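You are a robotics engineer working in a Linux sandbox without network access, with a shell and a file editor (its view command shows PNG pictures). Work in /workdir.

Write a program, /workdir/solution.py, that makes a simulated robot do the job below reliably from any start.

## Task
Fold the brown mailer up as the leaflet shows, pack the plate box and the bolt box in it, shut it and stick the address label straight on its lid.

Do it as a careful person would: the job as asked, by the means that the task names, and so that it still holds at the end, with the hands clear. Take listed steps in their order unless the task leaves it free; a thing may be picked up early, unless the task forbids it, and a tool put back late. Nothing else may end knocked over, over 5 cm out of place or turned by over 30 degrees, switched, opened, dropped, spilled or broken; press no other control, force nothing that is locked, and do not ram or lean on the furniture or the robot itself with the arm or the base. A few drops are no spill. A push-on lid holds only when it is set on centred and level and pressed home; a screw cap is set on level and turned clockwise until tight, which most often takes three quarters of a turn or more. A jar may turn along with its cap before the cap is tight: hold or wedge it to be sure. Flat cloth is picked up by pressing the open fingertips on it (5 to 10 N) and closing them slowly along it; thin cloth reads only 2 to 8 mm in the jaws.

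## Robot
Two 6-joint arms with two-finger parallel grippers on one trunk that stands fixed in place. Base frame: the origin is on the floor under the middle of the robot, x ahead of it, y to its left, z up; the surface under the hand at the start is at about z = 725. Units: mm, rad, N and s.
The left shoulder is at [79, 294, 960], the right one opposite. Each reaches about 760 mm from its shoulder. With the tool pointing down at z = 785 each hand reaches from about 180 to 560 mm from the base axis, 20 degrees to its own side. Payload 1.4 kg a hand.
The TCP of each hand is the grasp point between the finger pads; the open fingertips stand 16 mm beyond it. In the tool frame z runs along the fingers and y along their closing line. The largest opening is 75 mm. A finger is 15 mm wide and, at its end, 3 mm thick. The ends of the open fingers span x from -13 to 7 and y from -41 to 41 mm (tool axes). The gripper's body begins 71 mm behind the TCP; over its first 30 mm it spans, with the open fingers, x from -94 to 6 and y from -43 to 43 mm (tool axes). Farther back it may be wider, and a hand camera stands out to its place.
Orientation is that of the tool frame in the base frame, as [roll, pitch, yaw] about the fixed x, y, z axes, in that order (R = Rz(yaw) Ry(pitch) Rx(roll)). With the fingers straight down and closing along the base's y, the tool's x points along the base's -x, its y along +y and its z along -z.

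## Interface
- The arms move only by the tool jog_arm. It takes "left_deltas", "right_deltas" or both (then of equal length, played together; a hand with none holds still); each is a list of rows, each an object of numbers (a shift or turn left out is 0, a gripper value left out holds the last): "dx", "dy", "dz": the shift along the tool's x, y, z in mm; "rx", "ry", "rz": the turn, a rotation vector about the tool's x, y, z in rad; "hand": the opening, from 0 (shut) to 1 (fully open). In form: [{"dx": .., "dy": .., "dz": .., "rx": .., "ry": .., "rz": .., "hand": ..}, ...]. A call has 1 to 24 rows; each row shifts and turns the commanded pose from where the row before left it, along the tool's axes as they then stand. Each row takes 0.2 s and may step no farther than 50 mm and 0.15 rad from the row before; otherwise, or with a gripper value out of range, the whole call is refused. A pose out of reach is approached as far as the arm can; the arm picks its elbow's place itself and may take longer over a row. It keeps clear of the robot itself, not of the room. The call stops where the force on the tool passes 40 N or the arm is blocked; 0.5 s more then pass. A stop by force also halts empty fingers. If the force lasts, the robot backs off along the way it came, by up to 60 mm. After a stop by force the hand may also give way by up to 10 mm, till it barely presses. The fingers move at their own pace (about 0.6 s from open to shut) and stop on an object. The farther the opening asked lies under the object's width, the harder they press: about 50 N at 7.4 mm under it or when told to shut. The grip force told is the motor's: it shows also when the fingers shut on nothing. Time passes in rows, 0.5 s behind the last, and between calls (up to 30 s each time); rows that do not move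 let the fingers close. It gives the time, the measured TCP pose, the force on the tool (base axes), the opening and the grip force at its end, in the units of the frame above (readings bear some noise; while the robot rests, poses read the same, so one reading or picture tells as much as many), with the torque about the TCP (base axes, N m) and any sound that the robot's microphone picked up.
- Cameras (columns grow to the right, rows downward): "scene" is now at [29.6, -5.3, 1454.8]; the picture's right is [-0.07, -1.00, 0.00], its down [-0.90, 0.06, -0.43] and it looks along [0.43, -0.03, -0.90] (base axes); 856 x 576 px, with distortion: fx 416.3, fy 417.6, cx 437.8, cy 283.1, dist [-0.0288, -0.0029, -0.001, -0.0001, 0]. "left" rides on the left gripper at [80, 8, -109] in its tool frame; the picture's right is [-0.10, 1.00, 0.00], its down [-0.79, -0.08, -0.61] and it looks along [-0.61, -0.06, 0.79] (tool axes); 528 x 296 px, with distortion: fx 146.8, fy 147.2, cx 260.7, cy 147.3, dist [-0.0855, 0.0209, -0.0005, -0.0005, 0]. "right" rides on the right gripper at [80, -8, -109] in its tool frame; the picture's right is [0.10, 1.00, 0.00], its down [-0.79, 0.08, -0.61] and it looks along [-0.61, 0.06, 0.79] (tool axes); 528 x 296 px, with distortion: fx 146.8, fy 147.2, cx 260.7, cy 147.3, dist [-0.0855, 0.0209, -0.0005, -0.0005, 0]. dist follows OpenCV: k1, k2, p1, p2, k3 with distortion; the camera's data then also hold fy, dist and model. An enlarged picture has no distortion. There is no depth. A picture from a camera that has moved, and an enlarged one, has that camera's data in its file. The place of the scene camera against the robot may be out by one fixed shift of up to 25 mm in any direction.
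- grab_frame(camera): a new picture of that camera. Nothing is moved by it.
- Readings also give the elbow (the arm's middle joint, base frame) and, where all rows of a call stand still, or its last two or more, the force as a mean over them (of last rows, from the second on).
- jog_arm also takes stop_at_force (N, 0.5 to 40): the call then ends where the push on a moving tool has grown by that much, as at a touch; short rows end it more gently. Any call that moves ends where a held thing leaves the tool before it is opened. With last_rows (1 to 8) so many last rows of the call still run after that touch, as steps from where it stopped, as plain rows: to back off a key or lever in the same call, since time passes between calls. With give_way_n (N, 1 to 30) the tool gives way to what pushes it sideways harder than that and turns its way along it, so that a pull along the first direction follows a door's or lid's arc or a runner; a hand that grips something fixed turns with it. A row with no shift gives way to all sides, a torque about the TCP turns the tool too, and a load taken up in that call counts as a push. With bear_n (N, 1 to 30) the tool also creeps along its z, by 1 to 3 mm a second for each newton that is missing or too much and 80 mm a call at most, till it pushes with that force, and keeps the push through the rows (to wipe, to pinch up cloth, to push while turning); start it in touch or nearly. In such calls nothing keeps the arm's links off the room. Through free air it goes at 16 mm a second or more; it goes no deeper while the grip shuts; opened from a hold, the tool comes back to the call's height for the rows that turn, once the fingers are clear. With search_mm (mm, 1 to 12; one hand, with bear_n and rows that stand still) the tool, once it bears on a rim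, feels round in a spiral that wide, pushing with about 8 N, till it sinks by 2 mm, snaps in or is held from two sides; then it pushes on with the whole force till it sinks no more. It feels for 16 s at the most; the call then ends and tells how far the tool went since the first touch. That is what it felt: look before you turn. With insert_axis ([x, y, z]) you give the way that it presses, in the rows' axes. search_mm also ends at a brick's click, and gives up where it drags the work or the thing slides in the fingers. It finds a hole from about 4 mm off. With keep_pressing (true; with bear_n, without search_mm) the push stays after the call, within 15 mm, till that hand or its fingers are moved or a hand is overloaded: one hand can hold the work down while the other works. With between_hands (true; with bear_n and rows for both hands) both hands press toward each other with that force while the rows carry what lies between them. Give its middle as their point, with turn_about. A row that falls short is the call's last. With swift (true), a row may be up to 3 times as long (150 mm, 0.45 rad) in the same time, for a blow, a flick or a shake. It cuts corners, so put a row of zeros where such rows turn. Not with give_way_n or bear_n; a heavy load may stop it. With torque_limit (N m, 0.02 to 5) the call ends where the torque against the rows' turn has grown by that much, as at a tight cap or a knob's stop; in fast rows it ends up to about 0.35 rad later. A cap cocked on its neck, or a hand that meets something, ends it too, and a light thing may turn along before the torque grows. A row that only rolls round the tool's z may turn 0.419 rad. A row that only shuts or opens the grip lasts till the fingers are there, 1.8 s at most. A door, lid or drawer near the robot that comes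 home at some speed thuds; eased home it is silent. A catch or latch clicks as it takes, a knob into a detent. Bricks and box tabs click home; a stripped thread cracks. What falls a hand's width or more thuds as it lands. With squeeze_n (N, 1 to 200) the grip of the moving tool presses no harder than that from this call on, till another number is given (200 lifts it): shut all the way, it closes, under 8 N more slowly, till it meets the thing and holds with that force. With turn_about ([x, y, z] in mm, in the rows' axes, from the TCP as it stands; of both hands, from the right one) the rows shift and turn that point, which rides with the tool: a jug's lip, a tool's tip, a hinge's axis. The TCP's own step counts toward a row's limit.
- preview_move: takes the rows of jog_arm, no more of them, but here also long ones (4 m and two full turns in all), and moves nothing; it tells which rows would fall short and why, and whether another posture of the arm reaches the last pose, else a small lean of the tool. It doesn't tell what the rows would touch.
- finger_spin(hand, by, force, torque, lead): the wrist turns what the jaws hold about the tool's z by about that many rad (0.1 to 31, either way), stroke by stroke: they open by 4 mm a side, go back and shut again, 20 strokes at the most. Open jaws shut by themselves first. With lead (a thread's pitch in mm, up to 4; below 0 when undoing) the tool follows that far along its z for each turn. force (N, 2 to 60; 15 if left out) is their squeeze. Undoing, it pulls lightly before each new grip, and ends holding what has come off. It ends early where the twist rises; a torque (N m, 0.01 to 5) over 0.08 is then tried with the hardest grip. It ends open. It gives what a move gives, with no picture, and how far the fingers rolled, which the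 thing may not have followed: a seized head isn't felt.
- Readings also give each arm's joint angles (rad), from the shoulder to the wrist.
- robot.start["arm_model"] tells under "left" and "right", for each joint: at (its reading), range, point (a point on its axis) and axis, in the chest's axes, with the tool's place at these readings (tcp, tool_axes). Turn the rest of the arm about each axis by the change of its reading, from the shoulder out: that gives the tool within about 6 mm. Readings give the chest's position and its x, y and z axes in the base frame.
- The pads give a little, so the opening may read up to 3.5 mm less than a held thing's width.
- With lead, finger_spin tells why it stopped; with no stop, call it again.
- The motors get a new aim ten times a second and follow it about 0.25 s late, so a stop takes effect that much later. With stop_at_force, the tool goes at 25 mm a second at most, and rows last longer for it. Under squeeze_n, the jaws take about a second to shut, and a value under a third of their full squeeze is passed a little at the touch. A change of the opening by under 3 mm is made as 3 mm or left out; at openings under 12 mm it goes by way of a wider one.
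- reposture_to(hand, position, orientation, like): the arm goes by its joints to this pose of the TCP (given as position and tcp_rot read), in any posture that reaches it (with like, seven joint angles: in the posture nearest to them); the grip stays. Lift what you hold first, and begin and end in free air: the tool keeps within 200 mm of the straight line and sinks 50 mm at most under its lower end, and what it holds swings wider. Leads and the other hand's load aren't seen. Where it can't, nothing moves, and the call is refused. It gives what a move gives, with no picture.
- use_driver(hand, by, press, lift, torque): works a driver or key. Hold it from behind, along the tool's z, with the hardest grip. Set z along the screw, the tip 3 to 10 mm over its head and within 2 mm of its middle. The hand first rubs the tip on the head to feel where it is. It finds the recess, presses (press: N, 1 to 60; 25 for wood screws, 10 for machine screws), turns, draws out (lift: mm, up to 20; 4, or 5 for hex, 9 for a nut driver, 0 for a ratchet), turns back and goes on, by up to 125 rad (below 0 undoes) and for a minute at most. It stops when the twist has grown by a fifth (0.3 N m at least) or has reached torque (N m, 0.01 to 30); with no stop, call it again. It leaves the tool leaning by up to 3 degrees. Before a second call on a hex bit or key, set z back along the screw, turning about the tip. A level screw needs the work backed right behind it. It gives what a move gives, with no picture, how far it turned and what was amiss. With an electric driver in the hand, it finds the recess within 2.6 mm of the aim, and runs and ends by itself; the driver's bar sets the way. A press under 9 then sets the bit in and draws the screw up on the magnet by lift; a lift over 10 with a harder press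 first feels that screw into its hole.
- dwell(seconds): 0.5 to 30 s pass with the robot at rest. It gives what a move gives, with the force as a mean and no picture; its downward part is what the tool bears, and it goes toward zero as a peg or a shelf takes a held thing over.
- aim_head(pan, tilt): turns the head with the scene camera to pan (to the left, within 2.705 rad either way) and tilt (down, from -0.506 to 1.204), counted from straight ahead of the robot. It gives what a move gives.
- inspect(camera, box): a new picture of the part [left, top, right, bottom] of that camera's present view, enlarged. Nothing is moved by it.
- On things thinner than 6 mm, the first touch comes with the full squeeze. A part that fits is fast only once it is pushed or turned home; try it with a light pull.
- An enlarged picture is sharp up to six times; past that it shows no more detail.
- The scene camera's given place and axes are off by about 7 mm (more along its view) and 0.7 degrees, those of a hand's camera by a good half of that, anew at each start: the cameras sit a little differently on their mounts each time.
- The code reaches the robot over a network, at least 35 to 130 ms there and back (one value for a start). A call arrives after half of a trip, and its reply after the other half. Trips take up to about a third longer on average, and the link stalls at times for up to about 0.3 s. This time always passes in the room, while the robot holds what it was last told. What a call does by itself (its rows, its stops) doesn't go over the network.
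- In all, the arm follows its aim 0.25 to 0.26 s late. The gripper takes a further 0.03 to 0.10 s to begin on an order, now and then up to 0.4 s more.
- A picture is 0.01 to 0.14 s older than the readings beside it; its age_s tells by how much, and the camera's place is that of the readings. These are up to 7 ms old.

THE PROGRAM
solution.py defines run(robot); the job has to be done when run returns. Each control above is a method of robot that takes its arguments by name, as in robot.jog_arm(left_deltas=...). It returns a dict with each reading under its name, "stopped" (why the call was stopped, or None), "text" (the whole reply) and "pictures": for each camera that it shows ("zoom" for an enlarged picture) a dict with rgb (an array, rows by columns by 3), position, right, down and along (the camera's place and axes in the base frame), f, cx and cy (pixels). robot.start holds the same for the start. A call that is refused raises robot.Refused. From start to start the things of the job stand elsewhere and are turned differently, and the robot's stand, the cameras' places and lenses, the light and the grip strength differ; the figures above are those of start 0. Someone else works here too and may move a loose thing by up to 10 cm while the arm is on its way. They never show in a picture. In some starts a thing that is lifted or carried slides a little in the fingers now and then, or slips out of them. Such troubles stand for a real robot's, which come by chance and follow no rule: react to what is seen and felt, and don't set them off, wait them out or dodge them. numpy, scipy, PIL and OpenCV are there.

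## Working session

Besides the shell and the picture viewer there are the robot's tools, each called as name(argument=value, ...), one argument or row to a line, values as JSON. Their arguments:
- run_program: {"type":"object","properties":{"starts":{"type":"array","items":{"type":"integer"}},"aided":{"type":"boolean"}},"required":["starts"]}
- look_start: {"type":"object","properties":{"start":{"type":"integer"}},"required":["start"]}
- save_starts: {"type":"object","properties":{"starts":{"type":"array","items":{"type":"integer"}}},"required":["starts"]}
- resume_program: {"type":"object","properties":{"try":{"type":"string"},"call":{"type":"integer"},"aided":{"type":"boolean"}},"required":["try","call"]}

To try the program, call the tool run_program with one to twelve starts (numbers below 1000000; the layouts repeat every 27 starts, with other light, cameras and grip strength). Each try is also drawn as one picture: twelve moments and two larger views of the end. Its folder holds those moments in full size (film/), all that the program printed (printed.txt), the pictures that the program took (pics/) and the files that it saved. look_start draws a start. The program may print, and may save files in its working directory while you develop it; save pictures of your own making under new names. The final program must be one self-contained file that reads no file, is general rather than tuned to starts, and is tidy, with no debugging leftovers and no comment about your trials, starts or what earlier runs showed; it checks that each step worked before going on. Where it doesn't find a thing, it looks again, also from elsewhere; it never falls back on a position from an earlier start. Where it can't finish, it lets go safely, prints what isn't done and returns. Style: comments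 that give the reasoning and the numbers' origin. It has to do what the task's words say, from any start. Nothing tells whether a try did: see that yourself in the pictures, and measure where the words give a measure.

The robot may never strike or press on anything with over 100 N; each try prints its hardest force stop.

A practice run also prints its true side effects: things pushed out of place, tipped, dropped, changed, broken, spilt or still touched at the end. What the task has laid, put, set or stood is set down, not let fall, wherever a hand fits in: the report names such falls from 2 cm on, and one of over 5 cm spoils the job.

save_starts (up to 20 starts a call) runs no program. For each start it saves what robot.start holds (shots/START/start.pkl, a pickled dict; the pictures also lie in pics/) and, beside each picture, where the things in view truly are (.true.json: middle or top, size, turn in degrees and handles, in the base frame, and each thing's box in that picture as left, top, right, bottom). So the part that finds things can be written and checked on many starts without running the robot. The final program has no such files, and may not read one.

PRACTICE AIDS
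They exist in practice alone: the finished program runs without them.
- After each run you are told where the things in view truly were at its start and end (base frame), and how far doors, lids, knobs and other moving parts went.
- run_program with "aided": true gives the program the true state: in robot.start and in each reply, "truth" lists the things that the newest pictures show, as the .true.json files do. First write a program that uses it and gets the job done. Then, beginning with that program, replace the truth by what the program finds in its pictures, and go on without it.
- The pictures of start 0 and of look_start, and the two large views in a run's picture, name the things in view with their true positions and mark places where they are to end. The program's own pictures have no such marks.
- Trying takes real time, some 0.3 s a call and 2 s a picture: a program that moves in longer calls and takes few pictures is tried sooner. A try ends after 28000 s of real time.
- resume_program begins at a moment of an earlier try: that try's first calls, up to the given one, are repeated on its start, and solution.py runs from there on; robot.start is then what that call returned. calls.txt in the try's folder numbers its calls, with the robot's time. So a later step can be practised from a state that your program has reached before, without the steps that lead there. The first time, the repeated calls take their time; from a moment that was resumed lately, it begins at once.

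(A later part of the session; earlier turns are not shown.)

```bash
cd /workdir && cat src/a_base.py src/b_mailer.py src/c_rig.py
```

```text
import itertools
import re

import cv2
import numpy as np
from scipy.spatial import cKDTree
from scipy.spatial.transform import Rotation

UP = np.array([0.0, 0.0, 1.0])
HANDS = ("left", "right")
OTHER = {"left": "right", "right": "left"}
# The sign of the mailer's x on each hand's side (x runs to the robot's right, y to the lid).
SIDE = {"left": -1, "right": 1}


class GiveUp(Exception):
    """The job cannot go on; the text says what is not done."""


class Blocked(Exception):
    """A move ended before its last row."""


# ---------------------------------------------------------------- geometry

def vec(*v):
    return np.array(v, float)


def unit(v):
    return v / np.maximum(np.linalg.norm(v, axis=-1, keepdims=True), 1e-12)


def turn(rotvec):
    return cv2.Rodrigues(np.asarray(rotvec, float))[0]


def rotvec(R):
    return Rotation.from_matrix(R).as_rotvec()


def sin(deg):
    return np.sin(np.radians(deg))


def cos(deg):
    return np.cos(np.radians(deg))


def wrap(deg):
    return (deg + 180) % 360 - 180


def yawed(deg):
    return Rotation.from_rotvec(np.radians(deg)[..., None] * UP).as_matrix()


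def axes(z, x):
    """The tool attitude with its fingers along z and its camera side as near to x as can be."""
    z = unit(np.asarray(z, float))
    x = unit(x - z * (x @ z))
    return np.column_stack([x, np.cross(z, x), z])


def pointing(azimuth, tilt, camera):
    """Fingers `tilt` degrees off straight down towards `azimuth`, the camera on the side `camera`."""
    return axes(vec(cos(azimuth) * sin(tilt), sin(azimuth) * sin(tilt), -cos(tilt)),
                vec(cos(camera), sin(camera), 0))


class Frame:
    """A place on the table, or an array of them: an origin and a turn about the vertical."""

    def __init__(self, origin, yaw):
        self.origin, self.yaw = np.asarray(origin, float), np.asarray(yaw, float)
        self.R = yawed(self.yaw)

    def __call__(self, *p):
        return self.origin + (self.R @ np.asarray(p[0] if len(p) == 1 else p, float)[..., None])[..., 0]

    def __getitem__(self, index):
        return Frame(self.origin[index], self.yaw[index])

    def local(self, p):
        return ((np.asarray(p, float) - self.origin)[..., None, :] @ self.R)[..., 0, :]

    def inverse(self):
        return Frame(self.local(np.zeros(3)), -self.yaw)


def cheapest_chain(costs, links):
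    """One option for each station, such that their costs and those of the links between them sum to least."""
    total, choices = costs[0], []
    for cost in costs[1:]:
        ways = total + links
        choices.append(ways.argmin(1))
        total = cost + ways.min(1)
    chain = [total.argmin()]
    for choice in choices[::-1]:
        chain.insert(0, choice[chain[0]])
    return chain, total.min()


# ---------------------------------------------------------------- the arms

# The middle of the shut fingertips in the tool frame (task sheet: 16 mm beyond the TCP).
TIP = vec(1, 0, 16)
OPEN = 75.0
# The edge of the gripper's body behind the fingers' straight side (task sheet).
PALM = vec(6, 0, -71)


def fingertip(R, towards, opening=OPEN):
    """The tool point at the tip of that finger which lies towards the given direction. The tip is
    12 mm wide, so a leaning finger stands on its lower corner."""
    return TIP + vec(-6 * np.clip(R[2, 0] / 0.15, -1, 1), np.sign(R[:, 1] @ towards) * (opening / 2 + 1), 0)


def leading(R, push):
    """The point of the shut fingertips (12 by 5 mm) that comes first in the direction `push`."""
    return TIP + np.clip(unit(push) @ R / 0.3, -1, 1) * (6, 2.5, 0)


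def _attitudes(step=13):
    tilts = np.arange(0, 80, step)
    ways = [(a, t) for t in tilts for a in np.linspace(0, 360, int(360 * sin(t) / step) + 1, endpoint=False)]
    return np.array([pointing(a, t, a) @ yawed(roll) for a, t in ways for roll in range(0, 360, 20)])


# All attitudes with the fingers pointing below the level, and what it costs to swing from one to another.
ATTITUDES = _attitudes()
SWING = np.degrees(np.arccos(np.clip((np.inner(*[ATTITUDES.reshape(-1, 9).astype(np.float32)] * 2) - 1) / 2, -1, 1)))
SWING_COST = np.where(SWING < 25, 0.02 * SWING ** 2, np.inf)


class Aim:
    """A waypoint, or an array of them: tool point `at` on `point` with attitude R, exerting `force` there."""

    def __init__(self, point, R, opening=None, force=None, at=TIP):
        self.point, self.R, self.opening, self.at = np.asarray(point, float), R, opening, at
        self.force = np.zeros(3) if force is None else np.asarray(force, float)

    @property
    def tcp(self):
        return self.point - self.R @ self.at

    def moved(self, shift, opening=None, force=None):
        return Aim(self.point + shift, self.R, self.opening if opening is None else opening, force, self.at)

    def placed(self, frame):
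        """The same waypoint, given in `frame` (or in each of many), in base coordinates."""
        return Aim(frame(self.point), frame.R @ self.R, self.opening, frame.R @ self.force, self.at)


class Arm:
    """Kinematics of one arm, with its link lengths taken from robot.start["arm_model"]."""

    JOINTS = [0, 1, 3, 4, 5, 6]       # the third of the seven readings is no joint and stays 0
    # N m per rad: the torque read over how far each joint stays behind its command.
    # The links bend by another 6 % of that, which only the hand's camera shows.
    STIFFNESS = vec(80, 80, 80, 10, 10, 10) / 1.06

    # What the calibration may find, as standard deviations: offsets of the six joints (degrees), a shift
    # of the whole arm (mm), and the hand camera's shift (mm) and turn (degrees) on its mount.
    SLACK = vec(1, 1, 1, 4, 4, 4, 10, 10, 10, 3, 3, 3, 0.4, 0.4, 0.4)

    def __init__(self, model, chest):
        self.errors = np.zeros(len(self.SLACK))
        self.load = np.zeros((0, 4))       # balls that fill what the hand carries
        pick = lambda key: np.array(model[key], float)[self.JOINTS]
        self.rest, self.range = pick("at"), pick("range")
        self.points, self.axes = pick("point") + chest, unit(pick("axis"))
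        self.crosses = np.cross(np.eye(3), self.axes[:, None])
        self.tcp = np.array(model["tcp"]) + chest
        u, _, v = np.linalg.svd(np.array(model["tool_axes"]).T)
        self.R = u @ v
        # With all joints at zero the arm stands upright, which lays its lengths bare.
        p, R, pts, axs = self.chain(np.zeros(6))
        self.sign = -np.sign(axs[0, 2])
        self.foot, self.shoulder = pts[0], pts[1]
        self.upper = np.linalg.norm(pts[2] - pts[1])
        fore = pts[3] - pts[2]
        self.fore, self.crank = np.linalg.norm(fore), np.arctan2(fore[0], fore[2])
        wrist = vec(pts[5, 0], pts[4, 1], pts[4, 2])
        self.neck, self.wrist = np.linalg.norm(wrist - pts[3]), R.T @ (wrist - p)

    def chain(self, q):
        """TCP poses and the joints' points and axes, for joint angles of any leading shape."""
        R, t, pts, axs = np.eye(3) + 0 * q[..., :1, None], 0 * q[..., :3], [], []
        for i, (point, axis, cross) in enumerate(zip(self.points, self.axes, self.crosses)):
            pts.append(R @ point + t)
            axs.append(R @ axis)
            angle = q[..., i, None, None] - self.rest[i]
            R = R + R @ (np.sin(angle) * cross + (1 - np.cos(angle)) * (cross @ cross))
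            t = pts[-1] - R @ point
        return R @ self.tcp + t, R @ self.R, np.stack(pts, -2), np.stack(axs, -2)

    def solve(self, p, R, true=True):
        """Joint readings for true (or read) TCP poses of any leading shape, their least distance from a
        limit (negative if out of reach), and the places of shoulder, elbow, wrist pitch joint and wrist."""
        dot = lambda a, b: (a * b).sum(-1)
        offsets, shift = np.radians(self.errors[:6]) * true, self.errors[6:9] * true
        wrist = p - shift + R @ self.wrist
        azimuth = np.arctan2(wrist[..., 1] - self.foot[1], wrist[..., 0] - self.foot[0])
        out = np.stack([np.cos(azimuth), np.sin(azimuth), 0 * azimuth], -1)
        across = np.cross(UP, out)
        z, x = R[..., 2], R[..., 0]
        pitch = np.arctan2(dot(z, out), z[..., 2]) % (2 * np.pi)
        neck = np.sin(pitch)[..., None] * out + np.cos(pitch)[..., None] * UP
        joint = wrist - self.neck * neck
        shoulder = vec(*self.foot[:2], self.shoulder[2]) + (self.shoulder[0] - self.foot[0]) * out
        r, h = dot(joint - shoulder, out), (joint - shoulder)[..., 2]
        bend = (r * r + h * h - self.upper ** 2 - self.fore ** 2) / (2 * self.upper * self.fore)
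        gamma = np.arccos(np.clip(bend, -1, 1))
        q2 = np.arctan2(r, h) - np.arctan2(self.fore * np.sin(gamma), self.upper + self.fore * np.cos(gamma))
        q3 = gamma - self.crank
        x0 = np.cos(pitch)[..., None] * out - np.sin(pitch)[..., None] * UP
        q = np.stack([-self.sign * azimuth, q2, q3, pitch - q2 - q3,
                      np.arccos(np.clip(-self.sign * dot(z, across), -1, 1)),
                      -self.sign * np.arctan2(dot(np.cross(x0, x), z), dot(x0, x))], -1) - offsets
        margin = np.minimum(q - self.range[:, 0], self.range[:, 1] - q).min(-1)
        # A nearly stretched elbow counts as a limit too: there the arm cannot push along itself.
        margin = np.minimum(margin, 3 * (0.94 - bend))
        elbow = shoulder + self.upper * (np.sin(q2)[..., None] * out + np.cos(q2)[..., None] * UP)
        return q, margin, np.stack([shoulder, elbow, joint, wrist], -2) + shift

    def place(self, q, errors=None):
        """The true pose at these joint readings."""
        errors = self.errors if errors is None else errors
        p, R = self.chain(q + np.radians(errors[:6]))[:2]
        return p + errors[6:9], R

    def true(self, p, R, errors=None):
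        """The true pose for a pose as it is read."""
        q = self.solve(p, R, False)[0]
        (p0, R0), (p1, R1) = self.chain(q)[:2], self.place(q, errors)
        return p + p1 - p0, R1 @ R0.T @ R

    def command(self, aim):
        """The pose to command so that the soft joints, once bent, give the aim's pose and force."""
        q = self.solve(aim.tcp, aim.R)[0]
        p0, R0, pts, axs = self.chain(q + np.radians(self.errors[:6]))
        levers = np.cross(axs, (aim.point - self.errors[6:9])[..., None, :] - pts)
        p1, R1 = self.chain(q + (levers * aim.force[..., None, :]).sum(-1) / 1000 / self.STIFFNESS)[:2]
        return aim.tcp + p1 - p0 - self.errors[6:9], R1 @ np.swapaxes(R0, -1, -2) @ aim.R


def hand_balls(opening):
    """Balls (x, y, z, radius; tool frame) that fill fingers, slide, motor and camera."""
    finger = [(1, 1, 13, 3), (-4, 3, 0, 6), (-2, 4, -15, 7), (-20, 4, -12, 6), (-2, 7, -32, 9),
              (-22, 7, -32, 9), (-42, 6, -32, 8)]
    balls = [(x, s * (opening / 2 + y), z, r) for x, y, z, r in finger for s in (-1, 1)]
    balls += [(x, s * (opening / 2 + 10), -58, 13) for x in (-6, -32, -58, -85) for s in (-1, 1)]
    balls += [(x, y, -86, 20) for x in (-12, -44, -76) for y in (-26, 0, 26)]
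    balls += [(-44, 0, -120, 34), (-44, 0, -166, 40), (10, 0, -127, 9), (35, 0, -127, 9),
              (60, 0, -127, 9), (86, 0, -126, 22)]
    return np.array(balls, float)


LINKS = 11       # so many of an arm's balls, the last, fill the wrist's motor and the links


def arm_balls(arm, p, R, opening):
    """Centres (leading shape of p, ball, 3) and radii of the balls that fill a whole arm."""
    hand = np.vstack([hand_balls(opening), arm.load])
    joints = arm.solve(p, R)[2]
    t = np.linspace(0.2, 1, 5)[:, None]
    links = [joints[..., i, None, :] * (1 - t) + joints[..., i + 1, None, :] * t for i in (0, 1)]
    shoulder, elbow, joint, wrist = np.moveaxis(joints, -2, 0)
    motor = wrist + 65 * unit(np.cross(wrist - joint, np.cross(elbow - shoulder, joint - elbow)))
    centres = p[..., None, :] + hand[:, :3] @ np.swapaxes(R, -1, -2)
    return np.concatenate([centres, motor[..., None, :]] + links, -2), np.r_[hand[:, 3], 35, np.full(10, 42.0)]


def gap(a, b):
    """The least distance between two sets of balls."""
    distance = np.linalg.norm(a[0][..., :, None, :] - b[0][..., None, :, :], axis=-1)
    return (distance - a[1][:, None] - b[1]).min((-1, -2))


# ---------------------------------------------------------------- the mailer

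CARD = 3.0


def _blank():
    """The die-cut blank, measured off a rectified picture (mm; x along the box, y to the lid).
    name: (parent, a point of its crease, the way it lies from there, outline)."""
    both = lambda half: half + [(-x, y) for x, y in half[::-1]]
    notch = [(11, -124), (8, -117), (3, -113.5)]
    panels = {
        "base": (None, None, None, both([(108, -62), (108, 62)])),
        "front": ("base", (0, -62), (0, -1), both([(105.5, -62), (105.5, -124)] + notch)),
        "back": ("base", (0, 62), (0, 1), both([(105, 62), (105, 124.6)])),
        "lid": ("back", (0, 124.6), (0, 1), both([(97, 124.6), (97, 243)])),
        "tuck": ("lid", (0, 243), (0, 1), both([(92.5, 243), (92.5, 282), (90, 291), (83, 298), (73, 301)])),
    }
    ear = [(105, 64), (159, 64), (163, 68), (163, 106), (138, 120), (105, 121.5)]
    wing = [(97, 128), (108, 130), (120, 138), (134, 153), (151, 177), (151, 220), (97, 238)]
    for hand, s in SIDE.items():
        flap = lambda parent, x, outline: (parent, (s * x, 0), (s, 0), [(s * a, b) for a, b in outline])
        panels.update({
            f"{hand} front ear": flap("front", 105, [(x, -y) for x, y in ear]),
            f"{hand} back ear": flap("back", 105, ear),
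            f"{hand} wing": flap("lid", 96.5, wing),
            f"{hand} outer": flap("base", 108, [(108, -63), (171, -63), (171, 63), (108, 63)]),
            f"{hand} top": flap(f"{hand} outer", 171, [(171, -59), (177.4, -59), (177.4, 59), (171, 59)]),
            f"{hand} inner": flap(f"{hand} top", 177.4, [(177.4, -59), (240, -56), (240, 56), (177.4, 59)]),
        })
    return panels


PANELS = _blank()


class Hinge:
    """A crease through `point`; its flap lies along `flat` at 0 degrees and along `raised` at 90."""

    def __init__(self, point, flat, raised=UP):
        self.point, self.flat, self.raised = np.asarray(point, float), np.asarray(flat, float), raised

    def along(self, angle):
        return self.flat * cos(angle) + self.raised * sin(angle)

    def normal(self, angle):
        return self.along(angle + 90)

    def at(self, angle, radius, behind=0.0):
        """A point `radius` out on the flap and `behind` it on the side that pushes it on."""
        return self.point + radius * self.along(angle) - behind * self.normal(angle)

    def astride(self, angle, side, lean):
        """The attitude of fingers that point down both faces of the flap at `angle`. They lean by `lean`
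        towards `side`, a way along the crease; the camera is on the other side."""
        return axes(side * sin(lean) - self.along(angle) * cos(lean), -side)


def panel_poses(angles):
    """For each panel the (R, t) that takes points of the flat blank to their folded places."""
    poses = {}
    for name, (parent, point, way, _) in PANELS.items():
        if parent is None:
            poses[name] = np.eye(3), vec(0, 0, CARD / 2)
            continue
        R, t = poses[parent]
        Q, pivot = turn(vec(way[1], -way[0], 0) * np.radians(angles.get(name, 0.0))), vec(*point, 0)
        poses[name] = R @ Q, t + R @ (pivot - Q @ pivot)
    return poses


def crease(name, angles, x=0.0, y=0.0):
    """The named panel's crease as it now stands (mailer frame), taken at blank position x or y."""
    parent, point, way, _ = PANELS[name]
    R, t = panel_poses(angles)[parent]
    return Hinge(R @ vec(point[0] or x, point[1] or y, 0) + t, R @ vec(*way, 0), R @ UP)


def outside(angles, panel, x, y, behind=0.0):
    """Where the blank's point x, y lies on the panel's outer face (or `behind` it), and the inward normal."""
    R, t = panel_poses(angles)[panel]
    return R @ vec(x, y, -CARD / 2 - behind) + t, R @ UP


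def _samples(outline, pitch=8):
    outline = np.array(outline, np.float32)
    low, high = outline.min(0), outline.max(0)
    grid = [(x, y) for x in np.arange(low[0], high[0], pitch) for y in np.arange(low[1], high[1], pitch)]
    points = [p for p in grid if cv2.pointPolygonTest(outline, (float(p[0]), float(p[1])), True) > 3]
    for a, b in zip(outline, np.roll(outline, -1, 0)):
        points += list(np.linspace(a, b, int(np.linalg.norm(b - a) / pitch) + 1, endpoint=False))
    return np.c_[np.array(points), np.zeros(len(points))]


SAMPLES = {name: _samples(panel[3]) for name, panel in PANELS.items()}


def card_points(angles, names=PANELS):
    """Points all over the folded card (mailer frame)."""
    poses = panel_poses(angles)
    return np.vstack([SAMPLES[name] @ poses[name][0].T + poses[name][1] for name in names])


# ---------------------------------------------------------------- moving the hands

class Rig:
    """Both arms. The robot takes relative rows only, so the commanded poses are kept here."""

    def __init__(self, robot):
        self.robot, self.reading = robot, robot.start
        chest = np.array(robot.start["chest position"], float)
        self.arms = {h: Arm(robot.start["arm_model"][h], chest) for h in HANDS}
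        self.commanded = {h: self.read(h) for h in HANDS}
        self.mounts = {h: (robot.start["pictures"][h]["position"] - self.read(h)[0]) @ self.read(h)[1] for h in HANDS}
        self.aims = {h: self.here(h) for h in HANDS}
        self.clicks = 0

    def read(self, hand):
        return (np.array(self.reading[hand + "_position"], float),
                Rotation.from_euler("xyz", self.reading[hand + "_tcp_rot"]).as_matrix())

    def pose(self, hand):
        return self.arms[hand].true(*self.read(hand))

    def camera_error(self, hand, read, errors=None):
        """The rigid motion (R, t) from where the hand's camera is said to be to where it is."""
        arm = self.arms[hand]
        errors = arm.errors if errors is None else errors
        p, R = arm.true(*read, errors)
        Q = R @ turn(np.radians(errors[12:])) @ read[1].T
        return Q, p + R @ (self.mounts[hand] + errors[9:12]) - Q @ (read[0] + read[1] @ self.mounts[hand])

    def tip(self, hand, at=TIP):
        p, R = self.pose(hand)
        return p + R @ at

    def here(self, hand, at=TIP):
        return Aim(self.tip(hand, at), self.pose(hand)[1], at=at)

    def force(self, hand):
        """The force on the tool."""
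        return np.array(self.reading[hand + "_ft_force"], float)

    def opening(self, hand):
        return self.reading[hand + "_gripper_width"]

    def jog(self, **arguments):
        try:
            self.reading = self.robot.jog_arm(**arguments)
        except self.robot.Refused as reason:
            self.aims = {h: self.here(h) for h in HANDS}
            raise Blocked(reason) from None
        self.clicks += self.reading["text"].count("click")

    def rows(self, goals, step, swing):
        """Cuts the way through `goals` ({hand: (position, attitude, opening)}) into rows.
        Each comes with the commanded poses that it leads to."""
        now, rows = dict(self.commanded), []
        for goal in goals:
            start = dict(now)
            turns = {h: rotvec(start[h][1].T @ goal[h][1]) for h in goal}
            count = int(np.ceil(max(1, *(max(np.linalg.norm(goal[h][0] - start[h][0]) / step,
                                             np.linalg.norm(turns[h]) / swing) - 1e-6 for h in goal))))
            for share in np.arange(1, count + 1) / count:
                row = {}
                for h, (end, _, opening) in goal.items():
                    p, R = start[h][0] + (end - start[h][0]) * share, start[h][1] @ turn(turns[h] * share)
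                    delta = np.r_[now[h][1].T @ (p - now[h][0]), rotvec(now[h][1].T @ R)]
                    row[h] = dict(zip(("dx", "dy", "dz", "rx", "ry", "rz"), map(float, delta)))
                    if opening is not None:
                        row[h]["hand"] = float(np.clip(opening / OPEN, 0, 1))
                    now[h] = p, R
                rows.append((row, dict(now)))
        return rows

    def go(self, paths, step=30.0, swing=0.13, **options):
        """Plays {hand: aim or list of aims} together, `step` mm and `swing` rad a row at the most."""
        paths = {h: path if isinstance(path, list) else [path] for h, path in paths.items()}
        aims = [{h: path[min(i, len(path) - 1)] for h, path in paths.items()} for i in range(max(map(len, paths.values())))]
        rows = self.rows([{h: (*self.arms[h].command(a), a.opening) for h, a in both.items()} for both in aims], step, swing)
        while rows:
            self.jog(**{h + "_deltas": [row[h] for row, _ in rows[:24]] for h in rows[0][0]}, **options)
            stopped = self.reading["stopped"]
            if not stopped and "out of reach" not in self.reading["text"]:
                self.commanded, rows = rows[:24][-1][1], rows[24:]
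                continue
            # A stop puts the commands of both hands where the hands are.
            for h in HANDS if stopped else paths:
                self.commanded[h] = self.read(h)
            if not stopped or "held thing left" not in stopped:
                self.aims.update({h: self.here(h) for h in (HANDS if stopped else paths)})
                raise Blocked(stopped or "a pose is out of reach")
            # Card that springs out from between the fingers is no reason to stop.
            rest = rows[int(re.search(r"row (\d+)", stopped)[1]) - 1:]
            rows = self.rows([{h: (*poses[h], OPEN * row[h]["hand"] if "hand" in row.get(h, ()) else None) for h in HANDS}
                              for row, poses in rest], step, swing)
        self.aims.update(aims[-1])

    def settle(self, hand, aim):
        """Goes to an aim in free air and makes up for sag and friction. Gives a function that does so for
        other aims nearby."""
        shift, spin = np.zeros(3), np.zeros(3)
        mend = lambda a: Aim(a.point + shift, turn(spin) @ a.R, a.opening, a.force, a.at)
        for _ in range(4):
            self.go({hand: mend(aim)}, step=15)
            miss, twist = aim.point - self.tip(hand, aim.at), rotvec(aim.R @ self.pose(hand)[1].T)
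            if np.linalg.norm(miss) < 1.2 and np.linalg.norm(twist) < 0.012:
                break
            shift, spin = np.clip(shift + 0.8 * miss, -15, 15), np.clip(spin + 0.8 * twist, -0.08, 0.08)
        return mend

    def wait(self, seconds):
        self.reading = self.robot.dwell(seconds=seconds)

    def touch(self, hand, aim):
        """Lowers the tool point from where it is onto the surface at `aim`; gives the height read there."""
        self.go({hand: [aim.moved(12 * UP), aim.moved(-2 * UP), aim.moved(-4 * UP, force=-3 * UP)]}, step=7)
        return self.tip(hand, aim.at)[2]

    def press(self, hand, aim, force):
        """Stands the hand on `aim` with a downward force. The arm is stiff that way, so the full force is
        fed forward from the pose read in a light touch, not from the pose aimed at."""
        self.go({hand: [aim.moved(6 * UP), aim, aim.moved(0, force=-9 * UP)]}, step=8)
        self.go({hand: self.here(hand, aim.at).moved(0, aim.opening, -force * UP)}, step=6)

    def balls(self, hand, aim=None, opening=None):
        aim = aim or self.aims[hand]
        return arm_balls(self.arms[hand], aim.tcp, aim.R, self.opening(hand) if opening is None else opening)

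    def margin(self, hand, p, R):
        """How far poses are from the arm's limits (rad). The robot refuses poses with any part of the
        hand within 170 mm of the trunk's middle plane; 100 mm from there count as one radian."""
        balls = hand_balls(OPEN)
        ahead = (p[..., None, 0] + R[..., 0, :] @ balls[:, :3].T - balls[:, 3]).min(-1)
        return np.minimum(self.arms[hand].solve(p, R)[1], (ahead - 160) / 100)

    def glide(self, hand, start, end):
        """Waypoints from one aim to another with all joints turning evenly, which keeps off their limits."""
        arm = self.arms[hand]
        a, b = arm.solve(start.tcp, start.R)[0], arm.solve(end.tcp, end.R)[0]
        poses = [arm.place(q) for q in np.linspace(a, b, int(max(np.abs(b - a).max() / 0.1, np.linalg.norm(end.tcp - start.tcp) / 25)) + 2)[1:-1]]
        return [Aim(p + R @ TIP, R, end.opening) for p, R in poses] + [end]
```

```bash
cd /workdir && cat src/g_moves.py src/o_fold.py
```

```text
# ---------------------------------------------------------------- the folds, as aims in the mailer's frame
#
# A crease keeps about 0.58 of the angle that it is held at for some seconds, so all flaps are overfolded.
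# The long creases yield at about 0.33 N m, the wings' at 0.15 and the ears' at 0.05; the forces follow
# from that. Each class has `work`, the aims by hand that decide where the mailer may lie for it.

AWAY = vec(0, 1, 0)


def mirrored(hand, x, y, z, azimuth, tilt, camera, opening=0, force=0):
    """An aim that is given for the left hand, or its mirror image for the right one."""
    if hand == "right":
        x, azimuth, camera = -x, 180 - azimuth, 180 - camera
    return Aim((x, y, z), pointing(azimuth, tilt, camera), opening, -force * UP)


class Pry:
    """Raises a flat flap: one fingertip stands just inside its crease, the other squeezes its cut edge, and
    the hand rolls about the first. The slight roll at the start sets the outer fingertip on the table."""

    def __init__(self, hand, hinge, length, side, lean):
        self.hand, self.hinge, self.length, self.wide = hand, hinge, length, min(length + 14, OPEN)
        self.R = hinge.astride(90 - 2.3, side, lean)
        self.stand = Aim(hinge.at(0, -9, -CARD / 2), self.R, self.wide, at=self.inner(self.wide))
        self.work = {hand: [Aim(self.stand.point, hinge.astride(88 + roll, side, lean), self.wide, -23 * UP, self.stand.at)
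                            for roll in (0, 15, 30, 44)]}

    def inner(self, opening):
        return fingertip(self.R, -self.hinge.flat, opening)


class FrontFold:
    """One finger goes under the pried front wall and pushes it over; the other stays ahead of the wall."""

    def __init__(self, hand, first=0, over=142):
        self.hand, side, hinge = hand, vec(-SIDE[hand], 0, 0), crease("front", {}, x=SIDE[hand] * 70)

        def finger(point, attack, force=None):
            R = hinge.astride(attack, side, 38)
            return Aim(point, R, 40, force, fingertip(R, hinge.flat, 40))
        # At about 140 degrees the ears meet the side flaps.
        self.arc = [finger(hinge.at(a, np.interp(a, (20, 60), (52, 45)), np.interp(a, (20, 60), (12, 2.5))), np.interp(a, (50, 130), (60, 90)),
                           np.interp(a, (25, 50), (2, 6)) * hinge.normal(a)) for a in np.linspace(max(first, 32), over, 16)]
        self.entry = [finger(hinge.at(0, r, -z), 60) for r, z in ((76, 50), (76, 36), (72, 8), (52, 8))]
        if first > 32:
            self.entry = [self.arc[0].moved(out * hinge.along(first) - 10 * hinge.normal(first)) for out in (55, 0)]
        self.out = [finger(hinge.at(a, r, 6), 75) for a, r in ((120, 45), (100, 45), (78, 45), (80, 100))]
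        self.work = {hand: self.entry + self.arc[1::2], OTHER[hand]: [mirrored(OTHER[hand], -35, 25, CARD, 120, 12, -90, 62, 22)]}
        self.shapes = [{"front": a} for a in (90, 120, over)]


class BackFold:
    """A pried wing, lightly pinched, is the handle by which lid and back wall are swung over."""

    def __init__(self, hand, over=142):
        self.hand, self.over = hand, over
        self.pry = Pry(hand, crease(f"{hand} wing", {}, y=196), 54.5, AWAY, 42)
        self.entry = [self.grip(0, 0, 50, 76, 30), self.grip(0, 0, 50, 68, 4), self.grip(0, 0, 50, 24, 4)]
        self.first, self.second = self.arc(3, 20, 84), self.arc(46, 84, over)
        # The other hand must be able to stand on the base, and then on its side flap.
        self.work = {hand: self.entry + self.first[::3] + self.second[::-3],
                     OTHER[hand]: [mirrored(OTHER[hand], *stand, 62, 26) for stand in ((0, -25, CARD, 90, 12, -90), (-148, -19, CARD, 0, 24, 0))]}

    def grip(self, angle, force=0.0, opening=0, radius=22, under=None):
        # The wing bends and turns in the pinch on the way, which keeps the wrist within its range.
        lean, bend = np.interp(angle, (0, 20, 85, 125), (26, 20, -25, -42)), np.interp(angle, (0, 70, 142), (27, 24, -12))
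        wall, wing = crease("back", {}), crease(f"{self.hand} wing", {"back": angle}, y=192)
        R = wing.astride(bend, wall.along(angle), lean)
        point = wing.at(bend, radius, 2) if under is None else wing.at(0, radius, -under)
        return Aim(point, R, opening, force * wall.normal(angle), fingertip(R, -wing.normal(bend), opening))

    def arc(self, start, loaded, end):
        return [self.grip(a, np.interp(a, (start, loaded), (0.3, 2.6))) for a in np.linspace(start, end, int((end - start) / 8) + 1)]


class SideRoll:
    """One finger lifts the pried side and bends its inner wall over; then the other finger backs the outer
    wall, and the hand shuts on both. Last, the palm presses the tabs into their slots."""

    def __init__(self, hand):
        self.hand, self.root = hand, crease(f"{hand} outer", {}, y=29)
        self.entry = [self.finger(self.root.at(0, r, -z), 48, 0) for r, z in ((150, 40), (141, 6), (120, 6))]
        self.lift = [self.pushing(up, np.interp(up, (0, 25), (24, 40)), 50, 1.8, np.interp(up, (35, 75), (0, OPEN)), 51, np.interp(up, (0, 35), (12, 1)))
                     for up in np.linspace(4, 84, 12)]
        self.bend = [self.pushing(87, over, attack, 3, OPEN, lean=lean) for over, attack, lean in ((46, 52, 33), (58, 57, 38), (70, 62, 43), (82, 66, 48))]
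        self.close = [self.closing(over) for over in (88, 100, 110, 120, 130, 142, 155, 168)]
        self.shut = Aim(self.root.at(90, 17, -3.2), self.close[-1].R, 0, at=self.close[-1].at * (1, 0, 1))
        rolled = [Aim(self.shut.tcp + self.shut.R @ PALM, self.attitude(roll), 20, -24 * UP, PALM) for roll in (0, 22)]
        self.work = {hand: self.entry + (self.lift + self.bend + self.close)[::2] + rolled}
        self.stand = {OTHER[hand]: [mirrored(OTHER[hand], -59, -25, CARD, 90, 12, -90, 62, 22)]}
        # The back ear lies under the lid's wing, which leaves the hand about one way to fold it.
        self.ear = {hand: [mirrored(hand, -149, 68, 25, 0, 52, -84), mirrored(hand, -64, 48, 25, 49, 52, -35)]}

    def attitude(self, roll):
        return self.root.astride(90 + roll, AWAY, 48)

    def shape(self, up, over):
        """The side's creases with its outer wall at `up` and its inner wall bent by `over` against that."""
        top = np.interp(over, (0, 40, 125, 180), (0, 10, 10, 60))
        return {f"{self.hand} outer": up, f"{self.hand} top": top, f"{self.hand} inner": over - top}

    def finger(self, point, attack, opening, force=None, lean=30):
        R = self.root.astride(attack, AWAY, lean)
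        return Aim(point, R, opening, force, fingertip(R, self.root.normal(attack), opening))

    def on_wall(self, up, over, radius, behind=1.0):
        return outside(self.shape(up, over), f"{self.hand} inner", SIDE[self.hand] * (177.4 + radius), 29, behind)

    def pushing(self, up, over, attack, force, opening, radius=50, behind=1.0, lean=30):
        point, normal = self.on_wall(up, over, radius, behind)
        return self.finger(point, attack, opening, force * normal, lean)

    def closing(self, over):
        """The outer fingertip on the outer wall, with the inner one where it bends the inner wall to `over`."""
        attack, point = np.interp(over, (90, 135, 160), (66, 84, 90)), self.on_wall(88, over, np.interp(over, (85, 140), (51, 43)))[0]
        opening = ((self.root.at(88, 42, CARD / 2) - point) @ self.root.flat) / sin(attack) - 1
        inner = self.finger(point, attack, opening, lean=48)
        at = fingertip(inner.R, self.root.flat, opening)
        return Aim(inner.tcp + inner.R @ at, inner.R, opening, np.interp(over, (110, 170), (-4, 0)) * UP, at)


def front_grip():
    """The right hand's pinch on the front wall. It leans far outwards, clear of lid and wings."""
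    hinge = crease("front", {}, x=45)
    return Aim(hinge.at(90, 36), hinge.astride(90, vec(-1, 0, 0), 42), 24)


class WingFold:
    """The wing is pinched and turned about its crease; a push would fold the lid as well."""

    def __init__(self, hand, angles, over=146):
        self.hand, self.over, self.first = hand, over, angles[f"{hand} wing"]
        self.hinge = crease(f"{hand} wing", angles, y=205)
        self.work = {hand: [self.grip(self.first, 40, 55), self.grip(88, 36, 55)] + [self.grip(a) for a in np.linspace(self.first, over, 6)]}

    def grip(self, angle, opening=0, back=0):
        R = self.hinge.astride(angle, -UP, 45) @ yawed(180)
        return Aim(self.hinge.at(angle, 35) - back * R[:, 2], R, opening)


class TuckFold:
    """The tuck's crease is as stiff as the lid's, so a push would fold the lid instead. The left hand
    pinches the tuck and turns it, while it leans on the lid the other way; then it sets the lid upright."""

    def __init__(self, angles, over=122, back=-45):
        self.angles, lid, first = angles, angles["lid"], angles["tuck"]
        self.entry = [self.grip(lid, first, 0, 50, 78), self.grip(lid, first, 0, 50)]
        self.arc = [self.grip(np.interp(a, (first, over), (lid, back)), a, np.interp(a, (first, first + 40), (0, 5))) for a in np.linspace(first, over, 14)]
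        self.forward = [self.grip(a, over + back - a, force) for a, force in zip(np.linspace(back, 6, 6), (4, 2, 0, -1, -2, -2))]
        self.out = [self.grip(-2, 70)] + [self.grip(-2, 70, 0, 50)] * 3 + [self.grip(-2, 70, 0, 50, 78)]
        self.work = {"left": self.entry + self.arc[1::3] + self.forward[1::2] + self.out[-1:]}

    def grip(self, lid, tuck, force=0.0, opening=0, radius=24):
        hinge = crease("tuck", {**self.angles, "lid": lid}, x=-10)
        aim = Aim(hinge.at(tuck, radius), hinge.astride(tuck, vec(1, 0, 0), 40), opening)
        # Equal and opposite moments at both creases are one force through the lid's middle.
        middle = hinge.at(0, -59)
        return Aim(middle, aim.R, opening, -force * hinge.raised, (middle - aim.tcp) @ aim.R)


class LidFold:
    """One fingertip of the left hand bends the tuck under and the other comes behind the lid. So held, the lid
    is carried down till the tuck is behind the front wall. Then the hand rolls onto the finger on the lid,
    which lets the tuck out, and presses. Only the tuck's spring against the front wall keeps the lid shut,
    so the tuck is bent little farther than the 102 degrees that it takes to pass that wall."""

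    BENT, ROLL, RADIUS, SIDEWAYS = 118, 30, 36, vec(1, 0, 0)

    def __init__(self, angles):
        self.angles, lid, first = angles, angles["lid"], min(angles["tuck"], 100)
        self.entry = self.bending(lid, first, 20, 0, 30)
        self.bend = [self.bending(np.interp(a, (first, self.BENT), (lid, 8)), a, np.interp(a, (100, self.BENT), (20, 0)), np.interp(a, (first, first + 25), (1, 5)))
                     for a in np.linspace(first, self.BENT, 9)]
        self.carry = [self.carrying(a) for a in np.linspace(10, 72, 15)]
        self.roll = [self.pressing(72, aslant, opening) for aslant, opening in ((33, 42), (39, 46), (48, 52), (60, 58), (72, 62))]
        self.press = [self.pressing(a, a, 62) for a in (76, 81, 86, 90)]
        self.work = {"left": [self.entry] + self.bend[::4] + self.carry[::4] + self.roll[::2] + self.press[-1:]}

    def fold(self, lid):
        return crease("tuck", {**self.angles, "lid": lid}, x=5)

    def bending(self, lid, tuck, gap, force, behind=CARD / 2):
        hinge, aslant = self.fold(lid), np.interp(tuck, (70, self.BENT - 10), (5, self.ROLL))
        point, R = hinge.at(tuck, self.RADIUS, behind), hinge.astride(-aslant, self.SIDEWAYS, 45)
        opening = min(((point - hinge.point) @ hinge.raised + CARD / 2 + gap) / cos(aslant) - 2, OPEN)
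        return Aim(point, R, opening, force * unit(hinge.at(0, -118) - point), fingertip(R, hinge.raised, opening))

    def carrying(self, lid):
        # Bearing down shuts the lid, which takes 3.6 N there, and keeps the box from sliding.
        down = np.interp(lid, (20, 60), (6.5, 4.2))
        return self.bending(lid, self.BENT, 0, 0).moved(0, force=-down * UP - max(3.6 - down * sin(lid), 0) / cos(lid) * AWAY)

    def pressing(self, lid, aslant, opening, force=5.5):
        hinge = self.fold(lid)
        R = hinge.astride(-aslant, self.SIDEWAYS, 45)
        return Aim(hinge.at(0, -self.RADIUS, CARD / 2), R, opening, -force * UP, fingertip(R, -hinge.normal(-aslant), opening))


def box_grip(name, lean, end, along):
    """A grip across the box, in its own axes, with the fingertips 5 mm above its underside."""
    R = yawed(end) @ axes(vec(sin(lean), 0, -cos(lean)), vec(1, 0, 0))
    return Aim((along, 0, 5 - SIZES[name][2] / 2), R, SIZES[name][1] + 22, at=fingertip(R, UP) * (1, 0, 1))


def lowering(name):
    """The box's places on its way into the mailer. The fingers are too thick to stand between a box and a
    wall, so the first box goes to the back wall tilted."""
    x, tilt, ys = {"plate box": (-12, 22, (0, 8, 16, 31, 31)), "bolt box": (15, 0, (-14, -22, -23, -18, -18))}[name]
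    floor = CARD + SIZES[name][1] / 2 * sin(tilt) + SIZES[name][2] / 2 * cos(tilt)
    return [Block((x, y, floor + up), turn(vec(np.radians(tilt), 0, 0)), SIZES[name]) for y, up in zip(ys, (80, 40, 20, 3, -1.5))]

    def track(self, hand, aims, stride=2, **options):
        """Plays pushes a few at a time, each time making up for how far the soft arm has fallen short.
        That is done along the push only: friction ties the finger to the card in the other ways."""
        bias = 0.0
        for k in range(0, len(aims), stride):
            part = aims[k:k + stride]
            self.play(hand, [a.moved(bias * unit(a.force), force=a.force) for a in part], **options)
            miss = part[-1].point - self.mailer.local(self.rig.tip(hand, part[-1].at))
            bias = np.clip(bias + 0.7 * miss @ unit(part[-1].force) * (not self.dry), -20, 20)
            self.trace(f"miss {miss} bias {bias:.0f}", hand)

    def pry(self, move, rolls=(26, 44)):
        """The first hold on the edge is only as deep as the card is thick; once the flap stays up a little,
        the finger takes it again from lower down."""
        rig, hand, hinge, stand, inner, wide = self.rig, move.hand, move.hinge, move.stand, move.inner, move.wide
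        self.travel(hand, stand.moved(25 * UP).placed(self.mailer))
        self.play(hand, [stand.moved(6 * UP)], step=8)
        miss = (stand.point - self.mailer.local(rig.tip(hand, stand.at))) * (1 - UP)
        both = Aim(stand.tcp + move.R @ inner(0) + miss, move.R, wide, at=inner(0))
        self.play(hand, [both.moved(3 * UP), both, both.moved(0, force=-10 * UP)], step=8)
        push, axis = -23 * UP, self.mailer.R @ np.cross(hinge.flat, hinge.raised)
        for _ in range(2):
            rig.go({hand: rig.here(hand, inner(0.6 * wide)).moved(0, force=push)}, step=8)
        rig.go({hand: [rig.aims[hand].moved(0, 0, push)] * 3}, squeeze_n=14)
        pivot = rig.here(hand, inner(rig.opening(hand)))

        def rolled(angle, opening, width, part=1.0):
            # The squeeze draws the inner fingertip towards the crease, where it would catch: pull against that.
            force = part * push - 4 * min(angle / 25, 1) * self.mailer.R @ hinge.flat
            return Aim(pivot.point, turn(axis * np.radians(angle)) @ pivot.R, opening, force, inner(width))
        for k, roll in enumerate(rolls):
            if k:
                rig.go({hand: [rolled(1, 0, move.length + 8)] * 3}, squeeze_n=14)
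            width = rig.opening(hand)
            rig.go({hand: [rolled(a, 0, width) for a in np.linspace(k, roll, 8)]}, swing=0.06)
            self.trace(f"rolled from {width:.0f}", hand)
            rig.go({hand: [rolled(roll, wide, wide)] * 3}, squeeze_n=200)
            rig.go({hand: [rolled(a, wide, wide, 1 if k + 1 < len(rolls) else 0.4) for a in np.linspace(roll, 1, 4)]}, swing=0.1)
        last = rig.aims[hand]
        rig.go({hand: [last.moved(0), last.moved(45 * UP)]}, step=12)

    def start_flap(self, name, moves):
        """Pries the named flap in one of the given ways, while the other hand holds the base."""
        move = moves[self.arrange(*[move.work for move in moves])]
        self.hold(OTHER[move.hand], BASE, lambda x, y: abs(x + 40 * SIDE[move.hand]) + abs(y), move.work[move.hand], force=15)
        self.pry(move)
        self.let_go(OTHER[move.hand])
        self.angles[name] = 18

    def fold_front(self):
        moves = [FrontFold(hand, self.angles["front"]) for hand in HANDS]
        move = moves[self.arrange(*[move.work for move in moves])]
        hand = move.hand
        self.travel(hand, move.entry[0].placed(self.mailer))
        self.hold(OTHER[hand], BASE, lambda x, y: abs(x + SIDE[hand] * 30) + 2 * y, move.work[hand], move.shapes, force=22)
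        self.play(hand, move.entry, step=10)
        self.track(hand, move.arc, step=10)
        self.rig.wait(8)
        self.trace("over", hand)
        self.play(hand, move.out, step=15)
        self.angles["front"] = 81
        self.let_go(OTHER[hand])

    def fold_back(self, move):
        hand, grip = move.hand, move.grip
        self.arrange(move.work)
        self.travel(hand, move.entry[0].placed(self.mailer))
        self.hold(OTHER[hand], BASE, lambda x, y: abs(x) - 2 * y, move.first[::2], [{"back": a} for a in (70, 86)])
        self.play(hand, move.entry, step=10)
        self.play(hand, [grip(0, 0, w, 24, 5) for w in (40, 30, 20, 10, 7)], step=10)
        self.play(hand, [grip(0, 0, 0, 24, 6)] * 3, squeeze_n=12)
        self.trace("pinched", hand)
        self.track(hand, move.first, step=12)
        self.trace("up", hand)
        # The lid would come down on a hand that stands on the base, so that hand moves to the side flap.
        self.play(hand, [grip(a) for a in (74, 64, 54, 44)], step=20)
        self.let_go(OTHER[hand], 70)
        self.angles["back"] = 44
        self.hold(OTHER[hand], FLAPS[OTHER[hand]], lambda x, y: abs(x), move.second[::2], [{"back": a} for a in (90, 110, 125, move.over)])
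        self.track(hand, move.second, step=12)
        self.rig.wait(8)
        self.trace("over", hand)
        self.play(hand, [grip(a) for a in np.linspace(move.over, 82, 7)], step=20)
        self.play(hand, [grip(82).moved(0, 30)] * 2, squeeze_n=200)
        self.play(hand, [grip(82).moved(-60 * grip(82).R[:, 2], 30)], step=15)
        self.angles.update({"back": 81, f"{hand} wing": 5})
        self.let_go(OTHER[hand])

    def pusher(self, hand, stations):
        """Aims for a shut fingertip at each station (point, push, the card's shape there; mailer frame).
        Of all chains of attitudes, it takes the one that keeps best clear of card, things and joint limits."""
        rig, R = self.rig, self.mailer.R @ ATTITUDES
        other, costs = rig.balls(OTHER[hand]), []
        for k, (point, push, shape) in enumerate(stations):
            tree = cKDTree(np.vstack([self.mailer(card_points(shape)), *self.things.values()]))
            # Neither edge of the triangular finger may pass through the card.
            edges = np.vstack([R @ edge for edge in (vec(0, 0, -1), unit(vec(-1, 0, -1)))])
            crossed = Card(self.mailer, shape).cast(self.mailer(point), edges).min(1).reshape(2, -1).min(0) < 100
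            cost = np.where(crossed, np.inf, 0.0)
            # The first station must also be open to a hand that comes in along its fingers.
            for back in (0,) if k else (0, 25, 55):
                tcp = self.mailer(point) - np.einsum("nij,nj->ni", R, leading(ATTITUDES, push)) - back * R[..., 2]
                margin = rig.margin(hand, tcp, R)
                cost += np.where(margin > 0.08, (40 * np.maximum(0.35 - margin, 0)) ** 2, np.inf)
                good = np.isfinite(cost)
                centres, radii = balls = arm_balls(rig.arms[hand], tcp[good], R[good], 0)
                free = np.minimum(tree.query(centres, distance_upper_bound=70)[0], centres[..., 2] - self.table) - radii
                # The farther a part is from the fingertip, the less sure its place.
                need = np.minimum(0.35 * (np.linalg.norm(centres - self.mailer(point), axis=-1) - 10), 25)
                cost[good] += (np.maximum(need - free, 0) ** 2 * 8 / (np.maximum(need, 0) + 3)).max(1) + np.maximum(45 - gap(balls, other), 0) ** 2
            costs.append(cost)
        chain, total = cheapest_chain(costs, SWING_COST)
        self.note(f"pusher cost {total:.0f}", *[f"{np.degrees(np.arctan2(*R[1::-1, 2])):.0f}/{np.degrees(np.arccos(-R[2, 2])):.0f}/{np.degrees(np.arctan2(*R[1::-1, 0])):.0f}" for R in ATTITUDES[chain]])
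        return [Aim(point, R, 0, push, leading(R, push)) for (point, push, _), R in zip(stations, ATTITUDES[chain])]

    def push_flap(self, hand, name, over, rest, spot, force, seconds=5):
        """Pushes the standing flap `name` to the angle `over` by a finger on `spot` (panel, x, y), keeps it
        there till the crease has set, and backs out. It should spring back to `rest`."""
        start = self.angles.get(name, 0)
        way = np.sign(over - start)

        def station(angle, behind, force):
            shape = {**self.angles, name: angle}
            point, normal = outside(shape, *spot, behind if way > 0 else -behind - CARD)
            return point, way * force * normal, shape
        angles = np.linspace(start + 5 * way, over, int(abs(over - start) / 14) + 2)
        first, *arc = self.pusher(hand, [station(start, 18, 1e-3)] + [station(a, 0, force) for a in angles])
        clear = first.moved(-55 * first.R[:, 2])
        self.approach(hand, clear)
        self.play(hand, [first], step=15)
        self.track(hand, arc, 3, step=12)
        self.rig.wait(seconds)
        self.play(hand, [a.moved(0) for a in arc[::-1]] + [first, clear], step=25)
        self.angles[name] = rest
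        self.trace("done", hand)

    def fold_ear(self, hand, wall):
        name, holds = f"{hand} {wall} ear", self.holding
        if not holds:
            self.hold(OTHER[hand], FLAPS[OTHER[hand]], lambda x, y: abs(x), force=20)
        self.push_flap(hand, name, 158, 90, (name, SIDE[hand] * 149, 86 if wall == "back" else -86), 1.0)

    def right_wall(self, hand, wall):
        spot = (f"{hand} wing", SIDE[hand] * 128, 195) if wall == "back" else ("front", SIDE[hand] * 70, -108)
        self.push_flap(hand, wall, 96, 79, spot, 1.0 if wall == "back" else 3.0, 1)

    def flatten_wing(self, hand):
        name = f"{hand} wing"
        self.push_flap(hand, name, -15, 0, (name, SIDE[hand] * 135, 195), 1.2, 4)

    def close_side(self, move):
        rig, hand, root = self.rig, move.hand, move.root
        self.travel(hand, move.entry[0].placed(self.mailer))
        if not self.holding:
            self.hold(OTHER[hand], BASE, lambda x, y: abs(x + 50 * SIDE[hand]) + abs(y), move.work[hand], [move.shape(90, 90)], force=22)
        self.look()
        self.play(hand, move.entry, step=10)
        self.track(hand, move.lift, 4, step=12)
        self.trace("lifted", hand)
        self.track(hand, move.bend, step=10)
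        # The inner wall passes the ears only while the outer one stands within 84 to 91 degrees.
        for shift in np.outer((0, 3, -3, 6, -6), root.flat):
            bias = np.zeros(3)
            for aim in move.close[:5]:
                for _ in range(3):
                    self.play(hand, [aim.moved(bias + shift, force=aim.force)], step=6)
                    miss = aim.point + shift - self.mailer.local(rig.tip(hand, fingertip(aim.R, root.flat, rig.opening(hand))))
                    bias = np.clip(bias + 0.8 * miss * (1, 0, 0.6) * (not self.dry), (-15, 0, -5), (15, 0, 8))
                    if abs(miss[0]) < 1.6 and miss[2] > -4:
                        break
                if miss[2] < -8:
                    self.trace(f"jam {miss}", hand)
                    break
            else:
                break
        self.play(hand, [a.moved(bias * (1, 0, 0) + shift, force=a.force) for a in move.close[5:]], step=6)
        self.play(hand, [move.shut.moved(0, 13, -8 * UP)] * 2)
        self.trace(f"shut palm {self.mailer.local(self.rig.tip(hand, PALM))}", hand)
        self.latch_side(move)

    def latch_side(self, move):
        """Rolling the hand about its palm works as a cam, and brings the tabs over their slots."""
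        rig, hand, clicks = self.rig, move.hand, self.rig.clicks

        def press(roll, force, squeeze, opening=0):
            rig.go({hand: [Aim(point, self.mailer.R @ move.attitude(roll), opening, -force * UP, PALM)] * 3}, step=8, swing=0.04, squeeze_n=squeeze)
        for force in (3, 14, 20, 24):
            point = rig.tip(hand, PALM)
            press(7, force, 9)
        for roll, squeeze in ((7, 16), (11, 16), (15, 16), (19, 16), (23, 16), (7, 6), (7, 25), (15, 25), (23, 25)):
            if rig.clicks > clicks:
                break
            press(roll, 24, squeeze)
        self.trace(f"latch {roll} {squeeze} clicks {rig.clicks - clicks}", hand)
        press(3, 24, 200, 22)
        self.angles.update({f"{hand} outer": 90, f"{hand} top": 82, f"{hand} inner": 97})
        # The hand stays on the finished wall, to hold the box and to move it.
        self.release()
        press(3, 16, 200, 4)
        press(8, 16, 200, 4)
        self.holding = hand

    def release(self):
        """Takes the hand that holds the mailer off it."""
        hand = self.holding
        if not hand:
            return
        aim = self.rig.aims[hand]
        if np.array_equal(aim.at, PALM):
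            R = self.mailer.R @ SideRoll(hand).attitude(0)
            self.rig.go({hand: [Aim(aim.point, R, 30, force * UP, PALM) for force in [aim.force[2]] * 3 + [0]]}, step=8)
        elif aim.opening == 0:
            self.rig.go({hand: [aim.moved(0)] + [aim.moved(0, 24)] * 2}, step=8)
        self.let_go(hand, 80)
        self.travel(hand, self.home(hand))
```

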